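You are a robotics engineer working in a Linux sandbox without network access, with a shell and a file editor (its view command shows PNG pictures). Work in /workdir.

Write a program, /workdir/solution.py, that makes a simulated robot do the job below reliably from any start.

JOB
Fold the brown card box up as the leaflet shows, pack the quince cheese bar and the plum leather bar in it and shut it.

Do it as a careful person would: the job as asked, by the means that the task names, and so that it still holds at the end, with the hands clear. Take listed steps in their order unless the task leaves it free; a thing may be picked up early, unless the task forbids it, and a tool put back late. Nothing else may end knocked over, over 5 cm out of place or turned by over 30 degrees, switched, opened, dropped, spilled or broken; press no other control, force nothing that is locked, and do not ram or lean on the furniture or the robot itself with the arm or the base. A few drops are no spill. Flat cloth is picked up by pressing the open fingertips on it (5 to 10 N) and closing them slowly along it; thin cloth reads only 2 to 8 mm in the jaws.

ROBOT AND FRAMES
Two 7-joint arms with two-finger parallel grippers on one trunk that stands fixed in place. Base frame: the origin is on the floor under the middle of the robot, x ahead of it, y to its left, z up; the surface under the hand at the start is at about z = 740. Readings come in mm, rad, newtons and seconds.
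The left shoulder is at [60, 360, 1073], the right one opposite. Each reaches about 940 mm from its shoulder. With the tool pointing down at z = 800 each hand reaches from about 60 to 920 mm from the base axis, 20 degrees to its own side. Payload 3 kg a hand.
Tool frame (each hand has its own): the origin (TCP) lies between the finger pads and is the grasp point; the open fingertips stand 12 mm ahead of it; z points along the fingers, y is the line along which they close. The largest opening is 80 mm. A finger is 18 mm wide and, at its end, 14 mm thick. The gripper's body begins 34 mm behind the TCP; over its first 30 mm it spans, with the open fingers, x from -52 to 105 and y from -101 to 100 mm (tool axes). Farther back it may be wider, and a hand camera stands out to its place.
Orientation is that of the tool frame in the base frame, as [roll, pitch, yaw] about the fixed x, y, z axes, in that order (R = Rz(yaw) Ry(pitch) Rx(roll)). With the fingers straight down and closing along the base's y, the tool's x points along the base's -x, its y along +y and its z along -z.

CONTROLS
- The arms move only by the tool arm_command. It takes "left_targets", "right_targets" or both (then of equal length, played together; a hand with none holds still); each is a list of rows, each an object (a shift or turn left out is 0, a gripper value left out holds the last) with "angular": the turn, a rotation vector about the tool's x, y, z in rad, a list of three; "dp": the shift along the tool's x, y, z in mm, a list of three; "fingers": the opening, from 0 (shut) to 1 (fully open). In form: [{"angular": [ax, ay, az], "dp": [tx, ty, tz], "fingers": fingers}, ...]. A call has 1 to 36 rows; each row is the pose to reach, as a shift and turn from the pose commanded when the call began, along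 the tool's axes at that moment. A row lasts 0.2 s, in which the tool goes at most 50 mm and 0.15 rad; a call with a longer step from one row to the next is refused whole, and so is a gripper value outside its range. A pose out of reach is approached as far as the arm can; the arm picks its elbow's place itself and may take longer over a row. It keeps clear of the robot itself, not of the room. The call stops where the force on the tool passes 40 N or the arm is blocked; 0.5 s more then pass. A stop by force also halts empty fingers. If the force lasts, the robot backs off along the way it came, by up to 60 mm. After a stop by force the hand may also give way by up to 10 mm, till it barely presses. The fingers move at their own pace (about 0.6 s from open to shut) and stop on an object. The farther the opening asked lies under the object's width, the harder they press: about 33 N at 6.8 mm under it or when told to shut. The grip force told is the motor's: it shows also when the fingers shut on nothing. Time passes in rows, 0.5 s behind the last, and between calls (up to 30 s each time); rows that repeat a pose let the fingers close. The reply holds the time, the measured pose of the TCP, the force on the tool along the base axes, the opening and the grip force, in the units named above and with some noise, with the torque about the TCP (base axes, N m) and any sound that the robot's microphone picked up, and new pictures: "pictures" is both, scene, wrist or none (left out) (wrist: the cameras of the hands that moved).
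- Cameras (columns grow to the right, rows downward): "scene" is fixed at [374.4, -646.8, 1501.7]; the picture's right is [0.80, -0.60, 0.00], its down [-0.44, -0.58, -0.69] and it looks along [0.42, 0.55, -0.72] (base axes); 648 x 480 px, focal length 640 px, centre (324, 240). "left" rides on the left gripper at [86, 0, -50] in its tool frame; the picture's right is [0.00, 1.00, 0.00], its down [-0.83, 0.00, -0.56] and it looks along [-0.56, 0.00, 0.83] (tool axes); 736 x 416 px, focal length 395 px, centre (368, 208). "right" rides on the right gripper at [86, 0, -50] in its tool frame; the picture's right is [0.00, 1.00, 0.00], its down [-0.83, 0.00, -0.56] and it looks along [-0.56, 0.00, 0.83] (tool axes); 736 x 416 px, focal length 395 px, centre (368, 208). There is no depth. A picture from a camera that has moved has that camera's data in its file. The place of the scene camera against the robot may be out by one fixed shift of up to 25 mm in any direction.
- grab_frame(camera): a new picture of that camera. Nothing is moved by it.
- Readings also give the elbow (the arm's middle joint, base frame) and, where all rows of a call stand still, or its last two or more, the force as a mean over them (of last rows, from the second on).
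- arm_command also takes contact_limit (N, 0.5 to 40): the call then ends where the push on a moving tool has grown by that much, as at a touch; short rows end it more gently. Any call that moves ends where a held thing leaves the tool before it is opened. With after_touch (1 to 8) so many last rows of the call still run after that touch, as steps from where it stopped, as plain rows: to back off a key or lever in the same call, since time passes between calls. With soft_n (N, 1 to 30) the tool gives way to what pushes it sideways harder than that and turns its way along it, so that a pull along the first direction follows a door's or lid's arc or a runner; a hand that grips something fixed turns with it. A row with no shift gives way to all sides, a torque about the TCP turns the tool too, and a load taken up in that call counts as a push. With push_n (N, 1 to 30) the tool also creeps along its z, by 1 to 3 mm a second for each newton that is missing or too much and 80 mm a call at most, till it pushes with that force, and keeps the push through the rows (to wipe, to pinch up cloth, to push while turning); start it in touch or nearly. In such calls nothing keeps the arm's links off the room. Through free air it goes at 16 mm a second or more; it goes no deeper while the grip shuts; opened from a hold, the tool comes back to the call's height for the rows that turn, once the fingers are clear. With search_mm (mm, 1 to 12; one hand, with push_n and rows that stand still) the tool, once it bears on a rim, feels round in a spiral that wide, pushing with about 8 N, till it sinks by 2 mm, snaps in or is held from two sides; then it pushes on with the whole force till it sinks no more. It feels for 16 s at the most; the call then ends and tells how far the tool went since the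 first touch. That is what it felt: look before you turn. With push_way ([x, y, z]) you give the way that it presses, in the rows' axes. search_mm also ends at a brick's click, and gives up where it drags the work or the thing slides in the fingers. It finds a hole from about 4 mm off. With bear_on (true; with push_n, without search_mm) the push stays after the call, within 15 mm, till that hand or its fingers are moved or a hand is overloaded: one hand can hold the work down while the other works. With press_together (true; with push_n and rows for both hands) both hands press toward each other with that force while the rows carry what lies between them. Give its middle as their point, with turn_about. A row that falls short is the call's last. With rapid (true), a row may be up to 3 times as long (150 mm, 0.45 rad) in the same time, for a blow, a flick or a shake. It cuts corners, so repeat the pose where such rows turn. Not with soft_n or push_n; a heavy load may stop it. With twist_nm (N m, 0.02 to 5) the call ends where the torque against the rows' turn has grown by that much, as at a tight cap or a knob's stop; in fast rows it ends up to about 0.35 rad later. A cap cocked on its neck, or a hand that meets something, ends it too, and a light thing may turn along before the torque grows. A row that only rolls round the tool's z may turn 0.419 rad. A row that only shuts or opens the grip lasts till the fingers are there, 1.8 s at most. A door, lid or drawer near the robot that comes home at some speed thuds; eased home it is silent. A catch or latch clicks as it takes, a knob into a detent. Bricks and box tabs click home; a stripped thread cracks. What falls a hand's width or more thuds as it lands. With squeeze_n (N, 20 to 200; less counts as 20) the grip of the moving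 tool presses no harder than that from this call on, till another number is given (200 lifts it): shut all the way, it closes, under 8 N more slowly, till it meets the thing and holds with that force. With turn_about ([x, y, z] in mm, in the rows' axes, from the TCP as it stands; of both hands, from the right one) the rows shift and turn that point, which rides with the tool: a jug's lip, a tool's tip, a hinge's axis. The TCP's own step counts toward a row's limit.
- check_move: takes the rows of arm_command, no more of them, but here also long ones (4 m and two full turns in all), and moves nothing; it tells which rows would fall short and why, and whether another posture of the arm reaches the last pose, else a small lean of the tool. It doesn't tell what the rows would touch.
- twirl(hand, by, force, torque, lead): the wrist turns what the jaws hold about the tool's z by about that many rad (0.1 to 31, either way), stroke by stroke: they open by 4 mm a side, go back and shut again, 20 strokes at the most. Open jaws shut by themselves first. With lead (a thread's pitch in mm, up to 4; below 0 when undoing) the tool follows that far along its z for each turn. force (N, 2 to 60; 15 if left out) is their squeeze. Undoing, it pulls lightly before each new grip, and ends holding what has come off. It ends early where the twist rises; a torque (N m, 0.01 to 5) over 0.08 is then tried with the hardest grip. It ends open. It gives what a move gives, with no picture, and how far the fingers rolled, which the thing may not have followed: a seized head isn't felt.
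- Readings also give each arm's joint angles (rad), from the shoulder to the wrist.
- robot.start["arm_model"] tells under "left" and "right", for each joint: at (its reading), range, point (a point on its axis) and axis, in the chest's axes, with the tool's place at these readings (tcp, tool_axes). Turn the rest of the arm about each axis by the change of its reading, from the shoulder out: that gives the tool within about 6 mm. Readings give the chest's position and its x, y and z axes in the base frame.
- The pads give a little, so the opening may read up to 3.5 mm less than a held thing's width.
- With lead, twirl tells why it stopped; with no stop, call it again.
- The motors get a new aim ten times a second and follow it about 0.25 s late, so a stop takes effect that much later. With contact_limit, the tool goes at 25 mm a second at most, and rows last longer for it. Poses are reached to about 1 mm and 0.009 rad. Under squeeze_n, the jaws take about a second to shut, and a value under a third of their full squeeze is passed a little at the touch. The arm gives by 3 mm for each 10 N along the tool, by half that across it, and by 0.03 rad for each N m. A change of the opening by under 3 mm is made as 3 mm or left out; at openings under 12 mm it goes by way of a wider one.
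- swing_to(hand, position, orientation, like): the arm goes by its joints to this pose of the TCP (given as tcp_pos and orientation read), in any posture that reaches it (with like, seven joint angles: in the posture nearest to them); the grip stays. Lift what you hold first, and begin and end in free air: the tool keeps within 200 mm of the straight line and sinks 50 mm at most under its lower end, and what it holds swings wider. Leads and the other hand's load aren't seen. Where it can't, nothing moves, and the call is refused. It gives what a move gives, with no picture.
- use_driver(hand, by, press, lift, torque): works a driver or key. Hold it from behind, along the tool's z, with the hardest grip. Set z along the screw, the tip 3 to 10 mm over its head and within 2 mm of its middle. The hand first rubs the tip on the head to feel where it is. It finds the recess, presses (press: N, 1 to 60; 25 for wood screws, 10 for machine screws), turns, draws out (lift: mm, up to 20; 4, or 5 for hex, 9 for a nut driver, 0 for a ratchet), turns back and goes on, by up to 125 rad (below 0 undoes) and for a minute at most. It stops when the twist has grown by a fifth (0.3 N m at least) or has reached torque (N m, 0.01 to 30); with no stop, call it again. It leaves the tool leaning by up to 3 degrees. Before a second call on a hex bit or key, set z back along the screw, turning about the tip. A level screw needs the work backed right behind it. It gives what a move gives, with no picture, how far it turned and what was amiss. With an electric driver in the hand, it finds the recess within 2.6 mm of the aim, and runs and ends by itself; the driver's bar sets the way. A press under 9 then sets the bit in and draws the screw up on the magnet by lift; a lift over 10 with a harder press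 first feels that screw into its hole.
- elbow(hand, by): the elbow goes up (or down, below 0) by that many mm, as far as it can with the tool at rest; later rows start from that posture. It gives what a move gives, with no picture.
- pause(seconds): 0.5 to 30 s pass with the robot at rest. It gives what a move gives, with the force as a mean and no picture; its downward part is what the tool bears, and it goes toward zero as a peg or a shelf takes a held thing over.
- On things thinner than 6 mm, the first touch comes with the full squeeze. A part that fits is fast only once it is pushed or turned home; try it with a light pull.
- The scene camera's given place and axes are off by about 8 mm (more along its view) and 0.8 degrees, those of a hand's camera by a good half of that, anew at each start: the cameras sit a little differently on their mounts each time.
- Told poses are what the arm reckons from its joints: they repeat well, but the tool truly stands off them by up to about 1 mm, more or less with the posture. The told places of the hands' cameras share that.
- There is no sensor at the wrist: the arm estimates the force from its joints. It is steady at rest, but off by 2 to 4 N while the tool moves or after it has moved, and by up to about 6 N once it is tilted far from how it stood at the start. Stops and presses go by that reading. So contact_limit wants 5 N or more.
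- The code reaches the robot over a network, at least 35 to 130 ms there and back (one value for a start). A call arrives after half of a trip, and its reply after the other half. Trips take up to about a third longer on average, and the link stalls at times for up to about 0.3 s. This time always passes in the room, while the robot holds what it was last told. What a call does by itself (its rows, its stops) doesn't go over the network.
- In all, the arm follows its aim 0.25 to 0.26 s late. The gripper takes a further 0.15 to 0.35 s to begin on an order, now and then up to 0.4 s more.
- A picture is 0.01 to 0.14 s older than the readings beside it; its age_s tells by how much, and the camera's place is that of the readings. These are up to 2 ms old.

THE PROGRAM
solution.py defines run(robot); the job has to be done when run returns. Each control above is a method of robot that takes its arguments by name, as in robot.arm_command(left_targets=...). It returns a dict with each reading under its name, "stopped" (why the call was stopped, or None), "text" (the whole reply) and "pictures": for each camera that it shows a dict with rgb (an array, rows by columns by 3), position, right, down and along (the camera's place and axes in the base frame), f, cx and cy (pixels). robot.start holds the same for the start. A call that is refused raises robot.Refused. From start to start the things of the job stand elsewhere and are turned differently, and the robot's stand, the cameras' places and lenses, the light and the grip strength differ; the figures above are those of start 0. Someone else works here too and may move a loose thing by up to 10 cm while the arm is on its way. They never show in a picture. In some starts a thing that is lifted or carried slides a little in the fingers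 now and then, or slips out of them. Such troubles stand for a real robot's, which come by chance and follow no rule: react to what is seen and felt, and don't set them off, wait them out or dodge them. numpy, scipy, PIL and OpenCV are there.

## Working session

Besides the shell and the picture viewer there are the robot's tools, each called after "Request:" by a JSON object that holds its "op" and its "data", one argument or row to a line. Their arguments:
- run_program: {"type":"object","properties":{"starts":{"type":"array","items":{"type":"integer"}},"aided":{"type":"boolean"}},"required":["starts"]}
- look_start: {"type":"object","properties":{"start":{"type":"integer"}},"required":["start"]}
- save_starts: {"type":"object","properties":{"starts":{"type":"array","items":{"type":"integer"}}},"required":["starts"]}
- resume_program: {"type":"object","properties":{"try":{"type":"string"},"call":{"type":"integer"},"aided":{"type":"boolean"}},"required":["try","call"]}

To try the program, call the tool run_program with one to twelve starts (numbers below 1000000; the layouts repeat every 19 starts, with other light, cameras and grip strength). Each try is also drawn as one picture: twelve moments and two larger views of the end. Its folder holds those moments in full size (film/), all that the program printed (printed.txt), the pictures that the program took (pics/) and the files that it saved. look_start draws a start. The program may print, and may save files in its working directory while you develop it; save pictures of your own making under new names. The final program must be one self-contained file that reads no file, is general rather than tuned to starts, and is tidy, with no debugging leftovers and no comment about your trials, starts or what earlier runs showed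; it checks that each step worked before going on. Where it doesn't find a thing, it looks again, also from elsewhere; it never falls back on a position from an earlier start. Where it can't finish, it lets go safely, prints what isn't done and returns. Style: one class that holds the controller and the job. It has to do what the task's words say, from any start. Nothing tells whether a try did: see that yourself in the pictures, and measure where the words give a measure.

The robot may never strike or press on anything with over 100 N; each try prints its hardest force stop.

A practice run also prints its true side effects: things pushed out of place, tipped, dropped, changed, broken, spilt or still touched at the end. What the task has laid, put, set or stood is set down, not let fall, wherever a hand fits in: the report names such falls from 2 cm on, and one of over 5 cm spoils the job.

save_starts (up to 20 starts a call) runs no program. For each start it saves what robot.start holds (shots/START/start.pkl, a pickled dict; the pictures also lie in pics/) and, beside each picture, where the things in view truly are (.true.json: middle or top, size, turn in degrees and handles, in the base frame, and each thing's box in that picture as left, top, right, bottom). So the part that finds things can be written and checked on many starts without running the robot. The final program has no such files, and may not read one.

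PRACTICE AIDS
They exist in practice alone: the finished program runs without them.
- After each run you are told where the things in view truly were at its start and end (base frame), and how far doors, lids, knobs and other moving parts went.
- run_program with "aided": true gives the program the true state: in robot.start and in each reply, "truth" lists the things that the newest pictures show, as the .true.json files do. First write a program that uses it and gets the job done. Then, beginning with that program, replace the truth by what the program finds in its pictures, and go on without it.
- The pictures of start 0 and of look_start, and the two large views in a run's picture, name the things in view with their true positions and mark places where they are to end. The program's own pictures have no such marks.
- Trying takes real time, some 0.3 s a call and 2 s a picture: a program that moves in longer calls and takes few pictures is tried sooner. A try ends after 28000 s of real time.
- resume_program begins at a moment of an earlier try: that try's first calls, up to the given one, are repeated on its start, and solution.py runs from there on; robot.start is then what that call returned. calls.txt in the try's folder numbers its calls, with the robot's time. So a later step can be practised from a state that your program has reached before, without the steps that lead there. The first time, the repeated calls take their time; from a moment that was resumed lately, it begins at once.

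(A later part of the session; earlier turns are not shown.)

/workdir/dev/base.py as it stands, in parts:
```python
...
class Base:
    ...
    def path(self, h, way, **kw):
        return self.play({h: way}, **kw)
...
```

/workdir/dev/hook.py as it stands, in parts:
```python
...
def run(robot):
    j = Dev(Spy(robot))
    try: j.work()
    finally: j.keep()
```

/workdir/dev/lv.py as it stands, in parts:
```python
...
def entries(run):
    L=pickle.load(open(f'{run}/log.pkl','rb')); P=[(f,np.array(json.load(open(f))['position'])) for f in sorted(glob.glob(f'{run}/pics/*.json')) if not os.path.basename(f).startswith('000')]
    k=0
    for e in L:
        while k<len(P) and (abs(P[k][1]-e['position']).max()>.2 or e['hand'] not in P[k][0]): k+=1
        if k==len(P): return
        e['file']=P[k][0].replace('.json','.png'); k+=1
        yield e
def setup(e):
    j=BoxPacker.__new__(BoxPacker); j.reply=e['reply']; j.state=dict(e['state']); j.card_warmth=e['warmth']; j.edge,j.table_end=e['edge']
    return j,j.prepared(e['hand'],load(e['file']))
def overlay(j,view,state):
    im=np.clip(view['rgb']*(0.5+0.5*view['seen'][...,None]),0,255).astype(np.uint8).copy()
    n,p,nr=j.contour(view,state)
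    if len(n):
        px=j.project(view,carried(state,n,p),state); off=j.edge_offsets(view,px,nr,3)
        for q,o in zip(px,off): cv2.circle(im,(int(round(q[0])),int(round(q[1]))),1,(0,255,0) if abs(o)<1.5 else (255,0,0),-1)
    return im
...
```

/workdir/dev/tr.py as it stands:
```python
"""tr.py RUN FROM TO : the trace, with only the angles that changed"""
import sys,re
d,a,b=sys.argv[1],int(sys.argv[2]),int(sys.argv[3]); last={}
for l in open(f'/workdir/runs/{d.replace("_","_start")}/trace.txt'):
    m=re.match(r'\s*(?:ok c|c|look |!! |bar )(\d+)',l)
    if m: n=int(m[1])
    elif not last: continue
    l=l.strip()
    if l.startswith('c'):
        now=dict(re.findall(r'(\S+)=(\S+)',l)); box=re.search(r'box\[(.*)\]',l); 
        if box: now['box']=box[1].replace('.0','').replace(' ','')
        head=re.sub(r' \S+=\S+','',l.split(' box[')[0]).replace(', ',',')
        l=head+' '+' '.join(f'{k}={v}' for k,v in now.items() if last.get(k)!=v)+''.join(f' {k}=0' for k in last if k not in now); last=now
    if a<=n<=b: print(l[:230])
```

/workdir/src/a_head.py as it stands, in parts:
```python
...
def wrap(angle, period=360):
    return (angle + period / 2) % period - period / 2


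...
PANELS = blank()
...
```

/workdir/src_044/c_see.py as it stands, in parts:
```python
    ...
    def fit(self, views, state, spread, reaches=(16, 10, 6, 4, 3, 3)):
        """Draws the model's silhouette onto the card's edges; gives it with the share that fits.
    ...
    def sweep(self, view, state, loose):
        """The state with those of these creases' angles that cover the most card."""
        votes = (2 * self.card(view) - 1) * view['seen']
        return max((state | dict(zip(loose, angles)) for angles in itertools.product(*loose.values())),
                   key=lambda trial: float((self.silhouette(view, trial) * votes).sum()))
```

```bash
cd /workdir && ls runs/045_start0/film; cat runs/045_start7/loud.txt | cut -c1-200; cat runs/045_start7/printed.txt
```

```text
00_0s.png
01_32s.png
02_67s.png
03_98s.png
04_138s.png
05_183s.png
06_263s.png
07_328s.png
08_454s.png
09_564s.png
10_737s.png
11_793s.png
survey t26 edge 522 end 501 err 0.9 0.5 0.4
ok c61 t120 a side bent | s-=51
ok c74 t156 a side stand | s-=86 e-+=-10 e--=-10
ok c89 t192 a side bent | s+=50
ok c102 t228 a side stand | s+=85 e++=-8 e+-=-8
ok c130 t286 ears are not folded in | e-+=84 e++=84
ok c152 t336 ears are not folded in | e--=84 e+-=84
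ok c163 t362 front wall raised | front=29
  !! 174 stopped in row 6 (left hand): the force on the tool passed its limit at 40 N (the readings are from after the stop); the commanded pose is now the measured one
  look 179 r t398 sh0.75 (70 -59 179.9) front=61 top=47 inner=54 err x0.9 y-9.0 yaw-0.1 front9.8 top-2.6 inner27.0 BAD
  look 181 l t402 sh0.58 (69 -77 179.9)  err x-0.3 y-26.6 yaw-0.1 BAD
  look 183 l t404 sh0.62 (69 -71 179.9)  err x0.2 y-21.0 yaw-0.1 BAD
  look 185 l t406 sh0.62 (69 -67 179.9)  err x0.4 y-17.2 yaw-0.1 BAD
  look 189 r t411 sh0.96 (70 -51 179.9) front=52 top=36 inner=42 err x1.1 y-0.7 yaw-0.1 front0.9 top-13.9 inner15.5 BAD
  !! 197 stopped in row 7 (right hand): the held thing left the tool; the commanded pose is now the measured one
  !! 229 stopped in row 1 (left hand): the force on the tool passed its limit at 40 N (the readings are from after the stop); the commanded pose is now the measured one
  look 234 r t486 sh0.97 (58 -45 -169.7) front=50 top=47 inner=53 err x0.6 y0.4 yaw0.3 front-0.8 top9.3 inner-16.5 BAD
  look 236 r t489 sh0.98 (58 -45 -169.7) front=51 top=47 inner=53 err x0.5 y0.2 yaw0.3 front-0.6 top9.3 inner-16.0 BAD
  look 243 r t500 sh0.97 (68 -60 179.9) front=51 top=47 inner=53 err x2.1 y0.4 yaw-0.1 front-0.5 top9.5 inner-15.8 BAD
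  !! 265 stopped in row 1 (left hand): the force on the tool passed its limit at 40 N (the readings are from after the stop); the commanded pose is now the measured one
  !! 269 heard: thud
  look 270 r t546 sh0.94 (59 -83 -171.1) front=51 top=47 inner=53 err x1.2 y0.2 yaw-0.1 front0.3 top9.2 inner-16.8 BAD
  look 272 r t548 sh0.96 (59 -83 -171.1) front=51 top=46 inner=53 err x1.2 y-0.1 yaw-0.1 front0.1 top9.0 inner-16.3 BAD
  !! 274 swing right
While the front wall is not locked: the right hand was stopped: stopped in row 6 (left hand): the force on the tool passed its limit at 40 N (the readings are from after the stop); the commanded pose is now the measured one
While the front wall is not locked: the box has moved
While the front wall is not locked: the right hand was stopped: stopped in row 1 (left hand): the force on the tool passed its limit at 40 N (the readings are from after the stop); the commanded pose is now the measured one
While the front wall is not locked: the right hand was stopped: stopped in row 1 (left hand): the force on the tool passed its limit at 40 N (the readings are from after the stop); the commanded pose is now the measured one
Given up: the front wall is not locked. Not done: folding the tray, folding the lid, packing and shutting
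```

View /workdir/runs/045_start0/film.png

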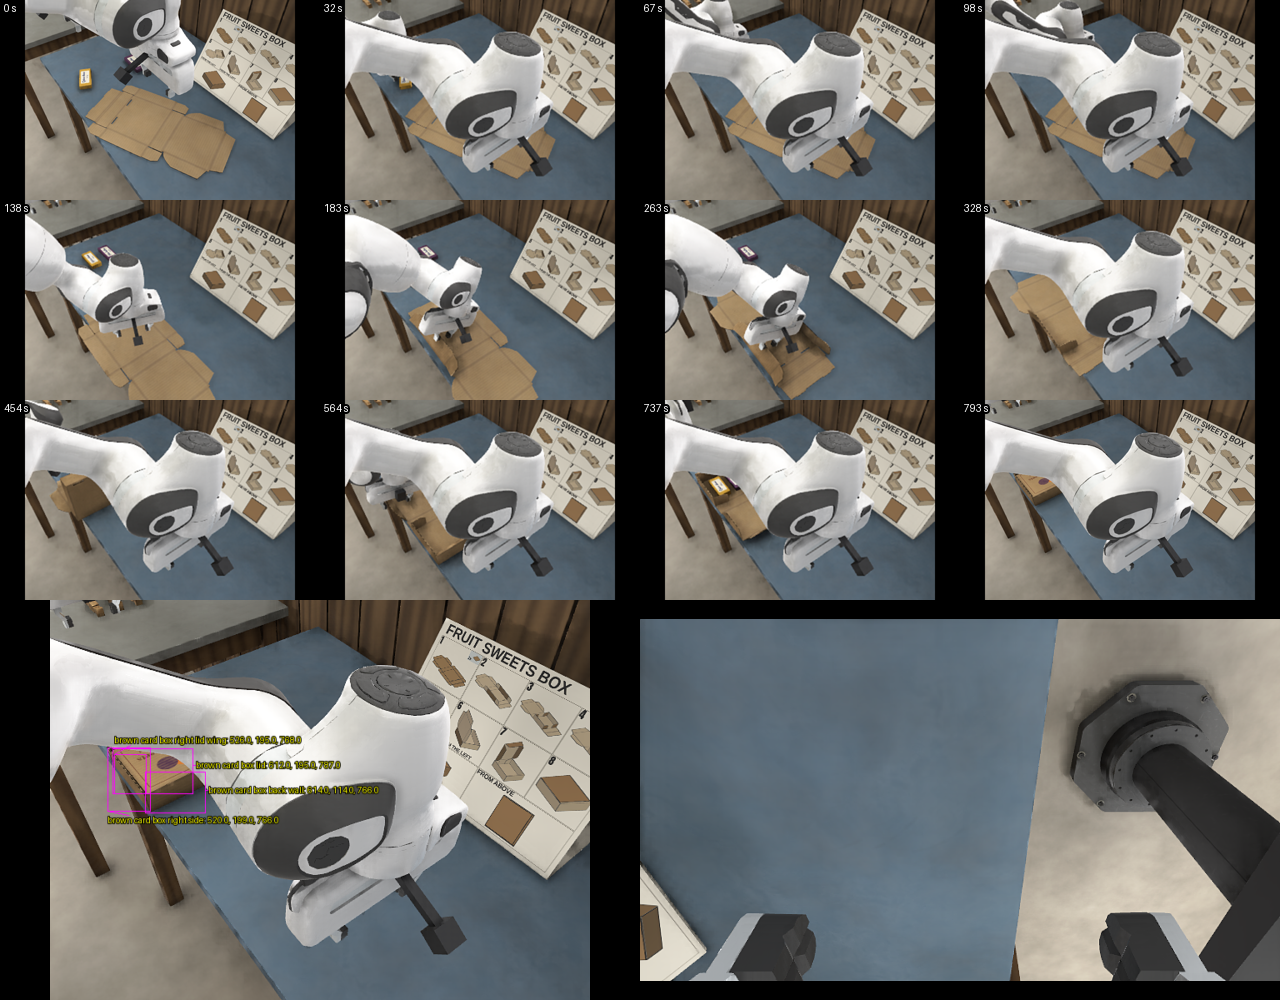

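```bash
cd /workdir && python3 dev/tr.py 045_7 163 180; echo; python3 dev/tr.py 045_0 182 206; echo; python3 dev/tr.py 045_0 52 72
```

```text
look 163 r t362 sh0.93 (69 -58 -180.0) front=28 err x1.3 y0.3 yaw0.0 front-0.4
ok c163 t362 front wall raised | front=29
c164 t364 r[592,-186,970] o79.9 F[0,-3,0] q0.1/-0.0/0.8 
look 165 r t364 sh0.93 (69 -58 180.0) front=29 top=-1 inner=-2 err x1.3 y0.1 yaw-0.0 front0.5 top-0.5 inner-2.2
c166 t367 l[590,71,971] o79.9 F[0,-2,-1] q0.2/-0.0/0.9 
look 167 l t367 sh0.93 (68 -57 180.0)  err x0.4 y0.6 yaw-0.0
c168 t369 l[591,22,766] o20.2 F[0,-1,1] q0.3/0.3/0.3 
c169 t371 l[591,22,758] o20.0 F[-3,0,11] q0.3/0.3/0.3 box=590,-59,741,0
look 170 r t371 sh0.92 (69 -58 -180.0)  err x1.4 y1.1 yaw0.0
c171 t375 r[592,-298,794] o50.0 F[-1,-1,-1] q0.1/0.7/0.5 
c172 t378 r[592,-187,828] o49.8 F[2,-2,0] q0.1/0.6/0.5 e--=83.7 s-=84.8 e-+=88.9 e+-=84.5 front=84.9 s+=84.7 top=5.8 inner=4.9 e++=88.9 box=591,-58,744,0
c173 t380 r[592,-130,800] o43.5 F[-2,-4,3] q0.2/0.7/0.4 s-=85.2 e-+=98.0 e+-=84.0 front=90.9 s+=85.2 top=67.3 inner=16.8 e++=98.0 box=591,-58,741,0
!! 174 stopped in row 6 (left hand): the force on the tool passed its limit at 40 N (the readings are from after the stop); the commanded pose is now the measured one
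c174 t382 r[591,-127,772] o33.7 F[0,-3,-1] q-0.1/0.4/0.4 e--=83.6 s-=90.4 e-+=91.7 e+-=83.9 front=90.5 s+=90.3 top=97.3 inner=42.1 e++=91.6 box=591,-55,742,0
c175 t388 l[591,43,814] o40.2 F[-1,0,0] q0.4/0.3/0.4 e--=66.8 s-=89.4 e-+=89.5 e+-=67.1 front=87.6 s+=89.4 top=89.3 inner=51.3 e++=89.5
c176 t391 r[592,-134,832] o37.8 F[0,-2,-2] q-0.1/0.3/0.5 e--=67.1 s-=86.7 e-+=84.7 e+-=67.3 front=51.6 s+=85.3 top=49.7 inner=27.0 e++=83.9 box=591,-50,742,0
c177 t394 l[600,420,1009] o79.9 F[2,-2,-1] q0.1/-0.0/0.9 
c178 t398 r[591,-188,970] o79.8 F[0,-2,-4] q-0.1/0.0/0.8 
look 179 r t398 sh0.75 (70 -59 179.9) front=61 top=47 inner=54 err x0.9 y-9.0 yaw-0.1 front9.8 top-2.6 inner27.0 BAD
c180 t402 l[590,70,968] o79.9 F[1,-3,-2] q0.4/-0.1/0.9 

look 182 r t402 sh0.90 (69 -57 -179.8) front=27 err x1.4 y0.9 yaw0.2 front-0.8
ok c182 t402 front wall raised | front=28
c183 t404 r[593,-186,970] o80.1 F[0,0,0] q0.2/-0.0/0.8 
look 184 r t404 sh0.94 (69 -57 -179.9) front=29 top=-1 inner=-2 err x1.5 y0.6 yaw0.1 front1.1 top-1.3 inner-2.5
c185 t407 l[592,71,970] o79.9 F[0,-2,1] q0.3/-0.1/0.9 
look 186 l t407 sh0.94 (68 -58 -179.8)  err x-0.2 y-0.4 yaw0.2
c187 t409 l[591,20,765] o19.7 F[-1,-1,2] q0.4/0.1/0.3 
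c188 t411 l[591,20,758] o19.7 F[-5,2,13] q0.4/0.1/0.3 front=28.1 box=591,-58,741,0
look 189 r t411 sh0.93 (70 -57 -179.8)  err x1.6 y0.5 yaw0.2
c190 t415 r[594,-297,793] o50.0 F[0,0,0] q0.1/0.6/0.5 front=28.0 e+-=83.2 s+=86.3
c191 t418 r[593,-186,828] o49.8 F[0,-1,-1] q0.2/0.6/0.5 e--=83.8 inner=5.0 e++=89.1 top=5.8 s-=85.3 front=85.5 e+-=84.6 e-+=89.0 box=592,-58,744,0
c192 t420 r[594,-129,800] o43.4 F[0,-4,5] q0.2/0.6/0.4 inner=13.5 e++=96.0 top=70.7 s-=86.4 front=90.7 e+-=83.4 e-+=96.5 s+=86.5 box=592,-58,741,0
c193 t422 r[594,-129,768] o33.0 F[2,-2,7] q-0.1/0.2/0.5 inner=46.6 e++=92.4 top=98.0 s-=90.4 front=90.6 e-+=92.4 s+=90.4 box=592,-57,741,0
c194 t423 r[594,-134,767] o22.3 F[1,1,3] q-0.1/0.2/0.4 inner=62.6 e++=89.6 top=96.4 s-=90.3 front=88.8 e-+=89.6 s+=90.5
c195 t424 r[594,-135,768] o20.6 F[2,1,3] q-0.1/0.2/0.4 inner=71.4 top=89.7 s-=89.2 front=89.4 e+-=83.5 box=592,-57,742,0
c196 t426 r[593,-138,768] o16.0 F[-1,-2,5] q-0.1/0.3/0.4 inner=88.5 top=79.2 s-=89.0 front=88.7 e-+=89.5 box=592,-57,741,0
c197 t427 r[594,-140,768] o13.3 F[-1,0,4] q-0.0/0.3/0.4 inner=100.0 top=72.6 s-=88.9 front=89.1 e-+=89.6
c198 t428 r[593,-141,768] o12.1 F[3,2,3] q0.0/0.4/0.4 inner=107.6 s-=88.4 front=89.8 e+-=83.4
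c199 t429 r[593,-141,768] o10.5 F[0,0,3] q-0.1/0.3/0.4 inner=100.3 top=80.2 s-=88.7 front=89.6
!! 200 heard: click, click
c200 t430 r[593,-141,767] o9.4 F[0,-1,5] q-0.2/0.2/0.5 inner=100.1 top=80.4 front=89.7
c201 t431 r[593,-140,758] o40.5 F[1,0,-1] q-0.1/0.2/0.4 inner=96.2 top=82.9 s-=88.8 front=89.4
c202 t432 r[592,-141,878] o40.5 F[1,0,-1] q-0.2/0.1/0.7 
c203 t433 l[591,21,822] o19.7 F[1,1,0] q0.4/0.1/0.4 box=591,-57,741,0
c204 t437 l[599,420,1000] o79.7 F[-3,-1,-1] q0.2/-0.0/0.9 
c205 t440 r[593,-186,969] o80.1 F[0,1,-1] q-0.1/0.0/0.8 
look 206 r t440 sh0.99 (70 -56 -179.8) front=90 top=50 inner=55 err x1.7 y0.9 yaw0.2 front0.2 top-32.9 inner-41.2 BAD
ok c206 t440 front wall locked | front=89 top=83 inner=96 s-=89 e-+=90 s+=90 e++=90

c52 t102 l[786,324,760] o54.7 F[-3,0,0] q0.2/-0.2/0.8  
c53 t103 l[786,325,839] o54.7 F[0,-1,1] q0.2/-0.2/0.9  
c54 t107 l[737,327,950] o79.7 F[-2,-1,0] q-0.0/0.0/1.0  
bar 55 p (787 325 90) misfit 0.8 err 0.7 -0.8 0.3
c56 t110 l[600,420,1000] o79.7 F[0,-1,-1] q0.1/-0.0/0.9  
c57 t113 r[704,-200,971] o80.1 F[0,0,-1] q0.1/-0.0/1.0  
look 58 r t113 sh0.96 (164 -94 25.6) s-=-1 err x2.2 y0.2 yaw0.6 s--1.4
c59 t115 r[702,-122,760] o80.1 F[1,0,0] q0.1/-0.1/0.7  
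c60 t117 r[702,-122,755] o80.1 F[-2,-2,13] q0.1/-0.1/0.7  box=686,-94,741,-155
!! 61 stopped in row 24 (right hand): the force on the tool passed its limit at 40 N (the readings are from after the stop); the commanded pose is now the measured one
c61 t122 r[599,-219,755] o80.1 F[0,0,1] q-0.1/0.2/0.4  box=619,-158,741,-170
c62 t124 r[598,-220,815] o80.1 F[2,0,0] q-0.1/0.1/0.5  box=619,-158,742,-170
c63 t127 r[704,-203,971] o80.1 F[-1,1,0] q-0.0/0.0/1.0  
look 64 r t127 sh0.91 (98 -158 10.3) s-=1 err x2.3 y-0.1 yaw0.3 s-0.7
c65 t129 r[611,-266,970] o80.1 F[1,0,0] q-0.1/0.0/0.8  
look 66 r t129 sh0.96 (98 -158 10.1) s-=2 err x1.5 y-0.2 yaw0.1 s-1.8
c67 t131 r[626,-187,761] o80.1 F[-1,0,0] q-0.0/0.0/0.5  
c68 t133 r[626,-188,755] o80.1 F[-4,-3,14] q-0.0/0.0/0.5  box=619,-158,741,-170
!! 69 stopped in row 13 (right hand): the force on the tool passed its limit at 40 N (the readings are from after the stop); the commanded pose is now the measured one
c69 t137 r[609,-172,755] o80.1 F[0,0,2] q-0.1/0.2/0.4  box=613,-140,741,-179
c70 t138 r[609,-172,815] o80.1 F[0,0,0] q-0.2/0.1/0.5  box=613,-140,742,-179
c71 t141 r[609,-267,970] o80.1 F[1,-1,0] q-0.2/0.0/0.8  
look 72 r t141 sh0.89 (92 -140 1.0) s-=1 err x1.7 y0.4 yaw-0.0 s-0.9
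```

```bash
cd /workdir && for s in 14 5 1 3 6 13; do echo "== $s"; grep -E '!!|side stand|wing stand' runs/045_start$s/loud.txt | cut -c1-150; done
```

```text
== 14
ok c74 t156 a side stand | s-=86 e-+=-9 e--=-9
  !! 92 stopped in row 14 (right hand): the force on the tool passed its limit at 40 N (the readings are from after the stop); the commanded pose is n
  !! 104 swing right
ok c117 t256 a side stand | s+=87 e++=-12 e+-=-12
  !! 196 heard: click, click
ok c278 t600 a wing stand | w+=96
ok c307 t675 a wing stand | w-=93
  !! 372 swing left
== 5
ok c74 t154 a side stand | s-=87 e-+=-11 e--=-11
  !! 98 stopped in row 18 (right hand): the force on the tool passed its limit at 40 N (the readings are from after the stop); the commanded pose is n
ok c116 t249 a side stand | s+=86 e++=-10 e+-=-10
  !! 188 stopped in row 6 (right hand): the held thing left the tool; the commanded pose is now the measured one
  !! 196 heard: click, click
ok c272 t579 a wing stand | w+=92
ok c307 t672 a wing stand | w-=93
  !! 373 swing left
== 1
ok c74 t154 a side stand | s-=85 e-+=-8 e--=-8
ok c115 t254 a side stand | s+=87 e++=-11 e+-=-11
  !! 196 heard: click, click
ok c279 t599 a wing stand | w+=96
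ok c308 t672 a wing stand | w-=92
  !! 314 stopped in row 15 (left hand): the force on the tool passed its limit at 40 N (the readings are from after the stop); the commanded pose is n
  !! 379 swing left
== 3
ok c76 t158 a side stand | s-=88 e-+=-12 e--=-12
ok c104 t229 a side stand | s+=86 e++=-8 e+-=-8
  !! 183 stopped in row 6 (right hand): the held thing left the tool; the commanded pose is now the measured one
  !! 193 heard: click, click
ok c270 t575 a wing stand | w+=92
ok c299 t650 a wing stand | w-=91
== 6
ok c84 t176 a side stand | s-=86 e-+=-8 e--=-8
ok c112 t250 a side stand | s+=86 e++=-10 e+-=-10
  !! 184 stopped in row 6 (right hand): the held thing left the tool; the commanded pose is now the measured one
  !! 192 heard: click, click
ok c268 t586 a wing stand | w+=92
ok c304 t672 a wing stand | w-=93
  !! 368 swing left
== 13
  !! 19 stopped in row 7 (left hand): the held thing left the tool; the commanded pose is now the measured one
ok c89 t186 a side stand | s-=87 e-+=-10 e--=-10
ok c123 t277 a side stand | s+=87 e++=-11 e+-=-11
  !! 209 heard: click, click
ok c291 t634 a wing stand | w+=96
ok c326 t728 a wing stand | w-=93
  !! 391 swing left
```

```bash
cd /workdir && python3 dev/tr.py 045_14 88 100; echo;  python3 dev/tr.py 045_5 88 106; echo; python3 dev/tr.py 045_1 308 322; sed -n '92,94p' runs/045_start14/calls.txt | cut -c1-300
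```

```text
c88 t192 r[580,-286,971] o80.0 F[1,-1,-1] q-0.2/0.0/0.8 
look 89 r t192 sh0.92 (91 -182 179.4) s+=50 err x-0.3 y-2.9 yaw-0.6 s+0.0
ok c89 t192 a side bent | s+=50
look 90 r t192 sh0.90 (91 -182 179.4) s+=50 err x-0.2 y-2.9 yaw-0.6 s+-0.2
c91 t195 r[523,-181,767] o80.0 F[1,-2,2] q-0.1/0.2/0.6 
!! 92 stopped in row 14 (right hand): the force on the tool passed its limit at 40 N (the readings are from after the stop); the commanded pose is now the measured one
c92 t198 r[549,-181,770] o43.0 F[0,0,3] q-0.0/0.2/1.0 s-=85.5 s+=90.5 box=626,-178,741,1
c93 t200 r[577,-181,823] o49.0 F[2,-1,1] q-0.0/0.2/1.2 s-=85.4 s+=50.5 box=655,-175,742,2
c94 t202 r[582,-285,970] o80.0 F[0,0,2] q-0.1/0.0/0.8 
look 95 r t202 sh0.88 (134 -178 -178.4) s+=51 err x-0.2 y-2.6 yaw-0.4 s+0.4
c96 t205 r[628,-282,970] o80.0 F[0,-2,2] q-0.1/0.0/0.8 
look 97 r t205 sh0.98 (134 -178 -178.4) s+=51 err x-0.4 y-2.6 yaw-0.4 s+0.3
c98 t208 r[537,-132,769] o34.1 F[-6,-2,8] q-0.9/-0.3/-0.6 
c99 t209 r[538,-132,770] o2.9 F[2,-2,0] q-0.9/-0.3/-0.6 s+=50.6 box=654,-175,742,2
c100 t211 r[492,-132,770] o2.9 F[1,-1,1] q-0.9/-0.1/-0.6 s+=50.8 box=607,-177,741,0

c88 t189 r[576,-286,970] o80.1 F[1,1,1] q0.3/-0.0/0.8 
look 89 r t189 sh0.95 (87 -183 179.4) s+=49 err x-0.8 y-0.8 yaw-0.6 s+-1.2
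ok c89 t189 a side bent | s+=50
look 90 r t189 sh0.93 (87 -183 179.4) s+=48 err x-0.8 y-0.8 yaw-0.6 s+-1.5
c91 t192 r[516,-181,768] o80.1 F[0,-1,2] q0.3/-0.2/0.6 
c92 t196 r[551,-181,766] o25.5 F[-6,0,20] q0.3/-0.1/1.0 s-=86.8 s+=120.3 box=615,-181,741,0
c93 t203  s+=120.6
c94 t205 r[519,-182,824] o76.2 F[1,-1,1] q0.4/-0.1/0.7 s+=70.0 box=618,-181,742,0
c95 t207 r[576,-286,970] o80.1 F[1,2,2] q0.3/-0.0/0.8 
look 96 r t207 sh0.96 (96 -182 179.9) s+=70 err x-1.5 y-1.0 yaw-0.1 s+-0.3
c97 t210 r[542,-182,767] o80.1 F[2,0,1] q0.3/-0.2/0.6 
!! 98 stopped in row 18 (right hand): the force on the tool passed its limit at 40 N (the readings are from after the stop); the commanded pose is now the measured one
c98 t214 r[573,-181,769] o27.6 F[1,0,8] q0.3/-0.1/1.1 e++=-3.6 e+-=-3.7 s+=136.1 box=624,-179,741,0
c99 t216 r[601,-182,820] o40.0 F[2,0,2] q0.3/-0.1/1.2 s-=86.7 s+=74.2 box=662,-175,742,5 e++=0 e+-=0
c100 t219 r[586,-286,969] o80.1 F[1,0,0] q0.3/-0.0/0.8 
look 101 r t219 sh0.90 (140 -176 -175.1) s+=74 err x-1.9 y-1.0 yaw-0.1 s+-0.0
c102 t221 r[640,-282,970] o80.1 F[1,0,0] q0.3/-0.1/0.9 
look 103 r t221 sh0.94 (140 -176 -175.1) s+=74 err x-1.6 y-0.6 yaw-0.1 s+0.1
c104 t224 r[555,-134,776] o34.3 F[1,0,2] q-0.1/-0.8/0.1 
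c105 t225 r[555,-134,777] o2.9 F[1,0,2] q-0.1/-0.8/0.1 s+=74.4 box=660,-175,741,5
c106 t227 r[505,-130,777] o2.9 F[1,0,-1] q-0.2/-0.9/0.0 s+=74.3 box=607,-179,741,0

look 308 r t672 sh0.79 (86 86 1.2) w-=92 err x-2.9 y0.0 yaw0.2 w--0.1
ok c308 t672 a wing stand | w-=92
c309 t674 r[614,-227,969] o80.0 F[-2,0,-1] q-0.0/0.0/0.9 
look 310 r t674 sh0.90 (90 86 0.3)  err x0.8 y-0.3 yaw-0.7
ok c310 t674 box ready for packing |
look 311 r t674 sh0.90 (89 85 0.7)  err x0.4 y-0.7 yaw-0.3
c312 t678 l[649,328,950] o80.0 F[0,1,0] q-0.0/0.0/0.8 
bar 313 q (699 325 90) misfit 0.7 err 0.8 1.2 0.0
!! 314 stopped in row 15 (left hand): the force on the tool passed its limit at 40 N (the readings are from after the stop); the commanded pose is now the measured one
c314 t682 l[699,325,773] o70.1 F[-1,-2,2] q0.1/-0.1/0.6 
c315 t684 l[699,326,832] o76.0 F[0,0,-1] q0.1/-0.1/0.7 
look 316 r t684 sh0.89 (89 85 0.9)  err x0.2 y-0.5 yaw-0.1
c317 t688 l[648,328,950] o80.0 F[0,-1,-1] q-0.0/0.0/0.8 
c319 t689 l[580,319,950] o80.0 F[0,0,1] q-0.0/0.0/0.8 
bar 320 q (630 315 88) misfit 0.7 err 0.8 1.6 0.3
c321 t693 l[629,315,760] o69.9 F[0,-1,0] q0.1/-0.2/0.4 
c322 t695 l[629,315,760] o47.9 F[-1,-2,0] q0.1/-0.2/0.4 
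92 198.3 s arm_command
93 200.2 s arm_command
94 202.4 s arm_command
```

```bash
cd /workdir && cat dev/lv.py; cat /tmp/t.py 2>/dev/null | head -40; for s in 0 1 3 5 6 13 14; do echo "== $s"; python3 dev/tr.py 045_$s 200 330 | grep -oE '(back|lid|flap)=[-0-9.]+' | tr '\n' ' ' | cut -c1-420; echo; done
```

```text
"""offline access to the pictures of a run"""
import sys,json,pickle,glob,os; sys.path.insert(0,'/workdir/dev')
from rect import load
exec(''.join(open(f).read() for f in sorted(glob.glob('/workdir/src/[a-f]_*.py'))))
def entries(run):
    L=pickle.load(open(f'{run}/log.pkl','rb')); P=[(f,np.array(json.load(open(f))['position'])) for f in sorted(glob.glob(f'{run}/pics/*.json')) if not os.path.basename(f).startswith('000')]
    k=0
    for e in L:
        while k<len(P) and (abs(P[k][1]-e['position']).max()>.2 or e['hand'] not in P[k][0]): k+=1
        if k==len(P): return
        e['file']=P[k][0].replace('.json','.png'); k+=1
        yield e
def setup(e):
    j=BoxPacker.__new__(BoxPacker); j.reply=e['reply']; j.state=dict(e['state']); j.card_warmth=e['warmth']; j.edge,j.table_end=e['edge']
    return j,j.prepared(e['hand'],load(e['file']))
def overlay(j,view,state):
    im=np.clip(view['rgb']*(0.5+0.5*view['seen'][...,None]),0,255).astype(np.uint8).copy()
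    n,p,nr=j.contour(view,state)
    if len(n):
        px=j.project(view,carried(state,n,p),state); off=j.edge_offsets(view,px,nr,3)
        for q,o in zip(px,off): cv2.circle(im,(int(round(q[0])),int(round(q[1]))),1,(0,255,0) if abs(o)<1.5 else (255,0,0),-1)
    return im
if __name__=='__main__':
    ims=[]
    for a in sys.argv[1:]:
        run,ns=a.split(':'); E={e['n']:e for e in entries(glob.glob(f'/workdir/runs/{run.replace("_","_start")}')[0])}
        for n in ns.split(','):
            e=E[int(n)]; j,v=setup(e); im=overlay(j,v,e.get('result',e['state'])) if e['state'] else v['rgb'].astype(np.uint8)
            cv2.putText(im,f'{run}:{n}',(5,20),0,.6,(255,255,0),2); ims.append(im)
    ims+=[ims[0]*0]*(len(ims)%2)
    cv2.imwrite('/workdir/pics/a.png',np.vstack([np.hstack(ims[k:k+2]) for k in range(0,len(ims),2)])[...,::-1])
import sys,time; sys.path.insert(0,'/workdir/dev')
from lv import *
import glob
loose = {'front': range(15, 94, 3), 'top': (0, 50), 'inner': (0, 55)}
for run in sorted(glob.glob('/workdir/runs/042_start*')):
    k=0
    for e in entries(run):
        if e['hand']=='right' and list(e.get('loose',{}))==['front'] and e['loose']['front'][0]==15:
            t=e['truth']; j,v=setup(e)
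            if e['state'].get('top',0)>0: j.state.update(SPRUNG)
            k+=1
            if k>5: break
            t0=time.process_time(); s,sh=j.locate(v,loose)
            print(run[-7:],e['n'],'%.1fs sh%.2f'%(time.process_time()-t0,sh),'prior dy %.0f'%(j.state['y']-t['y']),'dy %.1f'%(s['y']-t['y']),' '.join('%s %.0f/%.0f'%(k,s[k],t[k]) for k in loose))
== 0
back=1 back=89.4 back=89.5 back=31.5 back=31 back=32 back=31 back=1.9 lid=-2.3 back=0 lid=0 back=1 back=0 flap=0 flap=0 back=1.7 flap=87.0 back=2.6 flap=46.9 flap=49 back=3 flap=47 back=2.8 flap=46.8 back=4.4 flap=46.6 back=4.1 back=4.0 back=3.7 back=3.6 back=3.9 back=3.7 back=3.9 back=4.3 flap=46.5 back=4.4 back=4.7 back=4.3 back=4.2 back=4.6 back=4.1 back=3.8 

== 1
back=1 back=89.7 back=31.5 back=31 back=32 back=31 lid=-2.3 back=2.0 lid=0 back=0 back=1 back=0 flap=2 flap=1 lid=-1.6 back=1.7 flap=87.0 lid=0 back=2.5 flap=46.7 flap=48 flap=47 back=2.6 back=2.7 back=4.3 flap=46.5 back=4.0 back=3.6 back=3.0 back=3.3 flap=46.4 back=3.6 back=3.5 back=3.4 back=3.8 back=3.9 back=4.5 flap=46.3 back=4.2 back=3.9 back=3.8 back=4.0 back=3.8 back=3.7 

== 3
back=0 back=89.5 back=89.6 back=31.4 back=31.3 back=30 back=31 back=30 lid=-2.3 back=2.0 lid=0 back=0 back=0 back=0 flap=3 flap=3 back=1.7 flap=87.1 back=2.5 flap=46.8 flap=49 flap=47 back=2.6 back=2.8 back=4.2 flap=46.6 back=3.8 back=3.9 back=3.5 back=4.1 back=3.8 back=4.1 back=4.2 flap=46.5 back=3.8 back=4.1 back=3.7 back=4.0 flap=46.4 back=3.8 back=4.0 

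== 5
back=0 back=89.4 back=89.6 back=31.8 back=31 back=32 back=31 back=2.6 lid=-2.3 back=0 lid=0 back=0 back=0 flap=1 flap=1 back=1.9 flap=86.5 back=2.9 flap=46.5 flap=49 back=3 flap=46 back=4.1 flap=46.3 back=3.9 back=3.5 lid=-1.6 back=3.4 lid=0 back=3.8 flap=46.2 back=3.5 back=3.7 back=3.8 back=4.4 flap=46.1 back=4.2 back=4.5 back=4.0 back=4.4 back=3.9 back=3.8 back=4.0 back=3.6 back=3.8 

== 6
back=1 back=89.5 back=89.7 back=31.4 back=31 back=31 back=31 back=2.3 lid=-2.3 back=0 lid=0 back=1 back=0 flap=3 flap=3 back=1.6 lid=-1.6 back=2.1 flap=86.8 lid=0 back=3.0 flap=46.8 flap=49 back=3 flap=47 flap=46.7 back=4.1 flap=46.5 back=3.8 back=4.0 back=3.7 back=3.6 back=4.0 back=3.8 back=3.7 back=4.0 back=4.1 back=4.2 back=4.6 flap=46.4 back=4.7 back=5.1 lid=-2.2 back=4.5 back=4.0 lid=0 back=4.5 back=3.9 back=3.8

== 13
back=0 back=89.4 back=89.7 back=31.3 back=30 back=31 back=30 back=2.2 lid=-2.3 back=0 lid=0 back=0 back=0 flap=4 flap=2 back=1.7 flap=87.1 flap=87.0 back=2.5 flap=46.8 flap=49 flap=47 back=2.6 back=2.7 back=4.6 flap=46.5 back=4.4 back=3.9 lid=-1.7 back=3.5 lid=0 back=3.8 back=3.7 back=3.2 back=3.3 back=3.2 back=3.4 back=3.5 back=4.6 flap=46.3 back=4.0 back=4.4 back=3.9 back=3.8 back=3.9 back=3.7 back=3.0 back=3.1 bac

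== 14
back=1 back=89.4 back=89.5 back=31.4 back=31 back=31 back=31 back=2.4 lid=-2.3 back=0 lid=0 back=1 back=0 flap=2 flap=1 back=1.6 flap=87.0 flap=87.1 back=2.5 flap=46.8 flap=48 flap=47 back=2.6 back=2.7 back=4.3 flap=46.6 back=3.9 flap=46.5 back=3.6 back=3.4 back=3.6 back=3.4 back=3.3 back=3.2 back=3.1 back=3.4 back=3.5 back=4.3 flap=46.4 back=4.0 back=3.8 back=3.7 back=3.4 back=3.7 back=3.6 back=3.5 back=3.7 
```

```bash
cd /workdir && cat > /tmp/t2.py <<'EOF'
import sys,time; sys.path.insert(0,'/workdir/dev')
import lv
from lv import *
import glob, multiprocessing as mp
def locate2(self, view, loose, thr):
    def settle(state):
        spread = {'x': 8, 'y': 8, 'yaw': 3} | {name: 1.5 for name in PANELS if abs(state.get(name, 0)) > thr}
        state = self.fit([view], state, spread | dict.fromkeys(loose, 1.5), (16, 10, 6))[0]
        return self.fit([view], self.sweep(view, state, loose), spread | dict.fromkeys(loose, 8), (8, 5, 4, 3, 3))
    found = [settle(self.state), settle(self.sweep(view, self.state, loose))]
    return max(found, key=lambda pair: pair[1])
def job(run):
    out=[]
    for e in entries(run):
        L=list(e.get('loose',{}))
        if L and L[0][0]=='wing' or (e['truth'] and 40<e['truth'].get('flap',0)<55 and 'loose' in e and not L):
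            t=e['truth']; row=[]
            for upd,thr in (({},5),(dict(back=3.7,lid=-1,flap=46.5),5),(dict(back=3.7,lid=-1,flap=46.5),2),(dict(back=3.7,lid=-1,flap=46.5),.5)):
                j,v=setup(e); j.state.update(upd)
                s,sh=locate2(j,v,e['loose'],thr)
                row.append([sh,s['x']-t['x'],s['y']-t['y'],wrap(s['yaw']-t['yaw']),s[L[0]]-t.get(L[0],0) if L else 0])
            out.append((run[-7:],e['n'],bool(L),row))
    return out
if __name__=='__main__':
    with mp.Pool(7) as p: R=sum(p.map(job,[r for r in sorted(glob.glob('/workdir/runs/045_start*')) if not r.endswith('7')]),[])
    np.set_printoptions(precision=2,suppress=True)
    for w in (True,False):
        A=np.array([r[3] for r in R if r[2]==w]); print(w,len(A))
        for k in range(4): print(k,'share min/mean',A[:,k,0].min().round(2),A[:,k,0].mean().round(2),'rms',np.sqrt((A[:,k,1:]**2).mean(0)),'max',abs(A[:,k,1:]).max(0))
EOF
OMP_NUM_THREADS=1 python3 /tmp/t2.py; nproc
```

```text
True 92
0 share min/mean 0.57 0.79 rms [2.02 2.64 0.52 4.27] max [ 7.33  5.08  1.69 13.03]
1 share min/mean 0.67 0.91 rms [1.75 1.47 0.43 2.5 ] max [6.84 3.6  1.34 8.79]
2 share min/mean 0.67 0.92 rms [1.83 1.2  0.46 0.95] max [7.57 2.47 1.46 4.03]
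3 share min/mean 0.68 0.93 rms [1.77 1.2  0.46 0.91] max [6.85 2.47 1.43 4.04]
False 78
0 share min/mean 0.81 0.88 rms [1.12 1.14 0.4  0.  ] max [2.53 2.02 1.08 0.  ]
1 share min/mean 0.09 0.87 rms [1.02 1.54 0.42 0.  ] max [2.21 6.13 1.87 0.  ]
2 share min/mean 0.09 0.87 rms [1.03 1.51 0.42 0.  ] max [2.29 6.13 1.87 0.  ]
3 share min/mean 0.09 0.89 rms [1.04 1.53 0.42 0.  ] max [2.3  6.13 1.87 0.  ]
2
```

```bash
cd /workdir && cat >> /tmp/t2.py <<'EOF'
    for r in R:
        if r[2] and (abs(r[3][2][1])>3.2 or r[3][2][0]<.8): print(r[0],r[1],np.array(r[3][2]))
EOF
sed -i 's/for upd,thr in (({},5),(dict(back=3.7,lid=-1,flap=46.5),5),(dict(back=3.7,lid=-1,flap=46.5),2),(dict(back=3.7,lid=-1,flap=46.5),.5)):/for upd,thr in [(dict(back=3.7,lid=-1,flap=46.5),2)]:/; s/out.append((run\[-7:\],e\[.n.\],bool(L),row))/out.append((run[-7:],e["n"],bool(L),row*4))/' /tmp/t2.py; OMP_NUM_THREADS=1 python3 /tmp/t2.py | tail -n +11
```

```text
start13 314 [ 0.81 -3.35 -0.02 -0.05  0.46]
_start3 293 [ 0.71 -7.57 -0.06  1.16  2.02]
_start3 299 [ 0.79 -3.14 -0.48  0.26  1.05]
_start6 278 [ 0.71 -3.24  1.49  0.78 -2.07]
_start6 280 [ 0.72  1.46  0.94 -0.16  1.04]
_start6 286 [ 0.69 -4.28  1.31  1.21  3.6 ]
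_start6 288 [ 0.77  1.36  1.42  0.22 -0.52]
_start6 290 [ 0.67 -5.14  1.38  1.46  4.03]
_start6 292 [ 0.8   1.09  1.94  0.27 -0.9 ]
_start6 298 [0.8  0.19 1.17 0.3  0.34]
```

```bash
cd /workdir && cat > /tmp/t3.py <<'EOF'
import sys; sys.path.insert(0,'/workdir/dev'); sys.path.insert(0,'/tmp')
from t2 import *
ims=[]
for run,ns in (('045_start3',(293,)),('045_start6',(278,290,292))):
    E={e['n']:e for e in entries('/workdir/runs/'+run)}
    for n in ns:
        e=E[n]; j,v=setup(e); j.state.update(back=3.7,lid=-1,flap=46.5)
        s,sh=locate2(j,v,e['loose'],2); ims.append(overlay(j,v,s))
        print(n,sh,{k:(round(float(s[k]),1),round(e['truth'].get(k,0),1)) for k in s if k in e['truth']}, e['warmth'])
cv2.imwrite('/workdir/pics/a.png',np.vstack([np.hstack(ims[k:k+2]) for k in range(0,len(ims),2)])[...,::-1])
EOF
python3 /tmp/t3.py
```

```text
293 0.7074829931972789 {'x': (606.4, 614.0), 'y': (80.9, 81.0), 'yaw': (0.2, -1.0), ('side', -1): (86.6, 89.6), ('ear', -1, -1): (83.6, 83.0), ('ear', -1, 1): (90.0, 89.6), ('side', 1): (94.5, 91.6), ('ear', 1, -1): (85.6, 83.8), ('ear', 1, 1): (89.5, 89.6), 'front': (89.9, 89.5), 'top': (82.0, 81.3), 'inner': (97.0, 97.8), 'back': (3.1, 4.0), 'flap': (46.7, 46.4), ('wing', 1): (89.3, 91.7), ('wing', -1): (77.2, 75.2), 'lid': (-1.0, -0.9)} {'left': np.float32(0.08717111), 'right': np.float32(0.082382545)}
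278 0.7066666666666667 {'x': (606.8, 610.0), 'y': (85.5, 84.0), 'yaw': (0.8, 0.0), ('side', -1): (85.7, 89.3), ('ear', -1, -1): (84.9, 83.5), ('ear', -1, 1): (90.0, 89.6), ('side', 1): (93.3, 91.6), ('ear', 1, -1): (86.7, 83.5), ('ear', 1, 1): (90.0, 89.6), 'front': (89.6, 89.5), 'top': (82.4, 81.4), 'inner': (97.0, 97.7), 'back': (3.8, 4.2), 'flap': (45.5, 46.5), ('wing', 1): (92.2, 92.4), ('wing', -1): (-1.5, 0.6), 'lid': (-1.0, -1.2)} {'left': np.float32(0.12839097), 'right': np.float32(0.15573123)}
290 0.6711409395973155 {'x': (607.9, 613.0), 'y': (84.4, 83.0), 'yaw': (0.5, -1.0), ('side', -1): (85.5, 89.3), ('ear', -1, -1): (84.9, 83.5), ('ear', -1, 1): (90.0, 89.6), ('side', 1): (93.0, 91.6), ('ear', 1, -1): (86.7, 83.5), ('ear', 1, 1): (90.0, 89.6), 'front': (89.6, 89.5), 'top': (82.4, 81.4), 'inner': (97.0, 97.7), 'back': (3.7, 5.1), 'flap': (45.5, 46.4), ('wing', 1): (90.9, 92.3), ('wing', -1): (53.8, 49.8), 'lid': (-1.0, -2.2)} {'left': np.float32(0.12839097), 'right': np.float32(0.15573123)}
292 0.7962085308056872 {'x': (614.1, 613.0), 'y': (84.9, 83.0), 'yaw': (-0.7, -1.0), ('side', -1): (90.9, 89.3), ('ear', -1, -1): (84.9, 83.5), ('ear', -1, 1): (90.0, 89.6), ('side', 1): (92.4, 91.6), ('ear', 1, -1): (86.7, 83.5), ('ear', 1, 1): (90.0, 89.6), 'front': (89.6, 89.5), 'top': (82.4, 81.4), 'inner': (97.0, 97.7), 'back': (3.5, 5.1), 'flap': (45.8, 46.4), ('wing', 1): (93.2, 92.3), ('wing', -1): (48.9, 49.8), 'lid': (-1.0, -2.2)} {'left': np.float32(0.12839097), 'right': np.float32(0.15573123)}
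```

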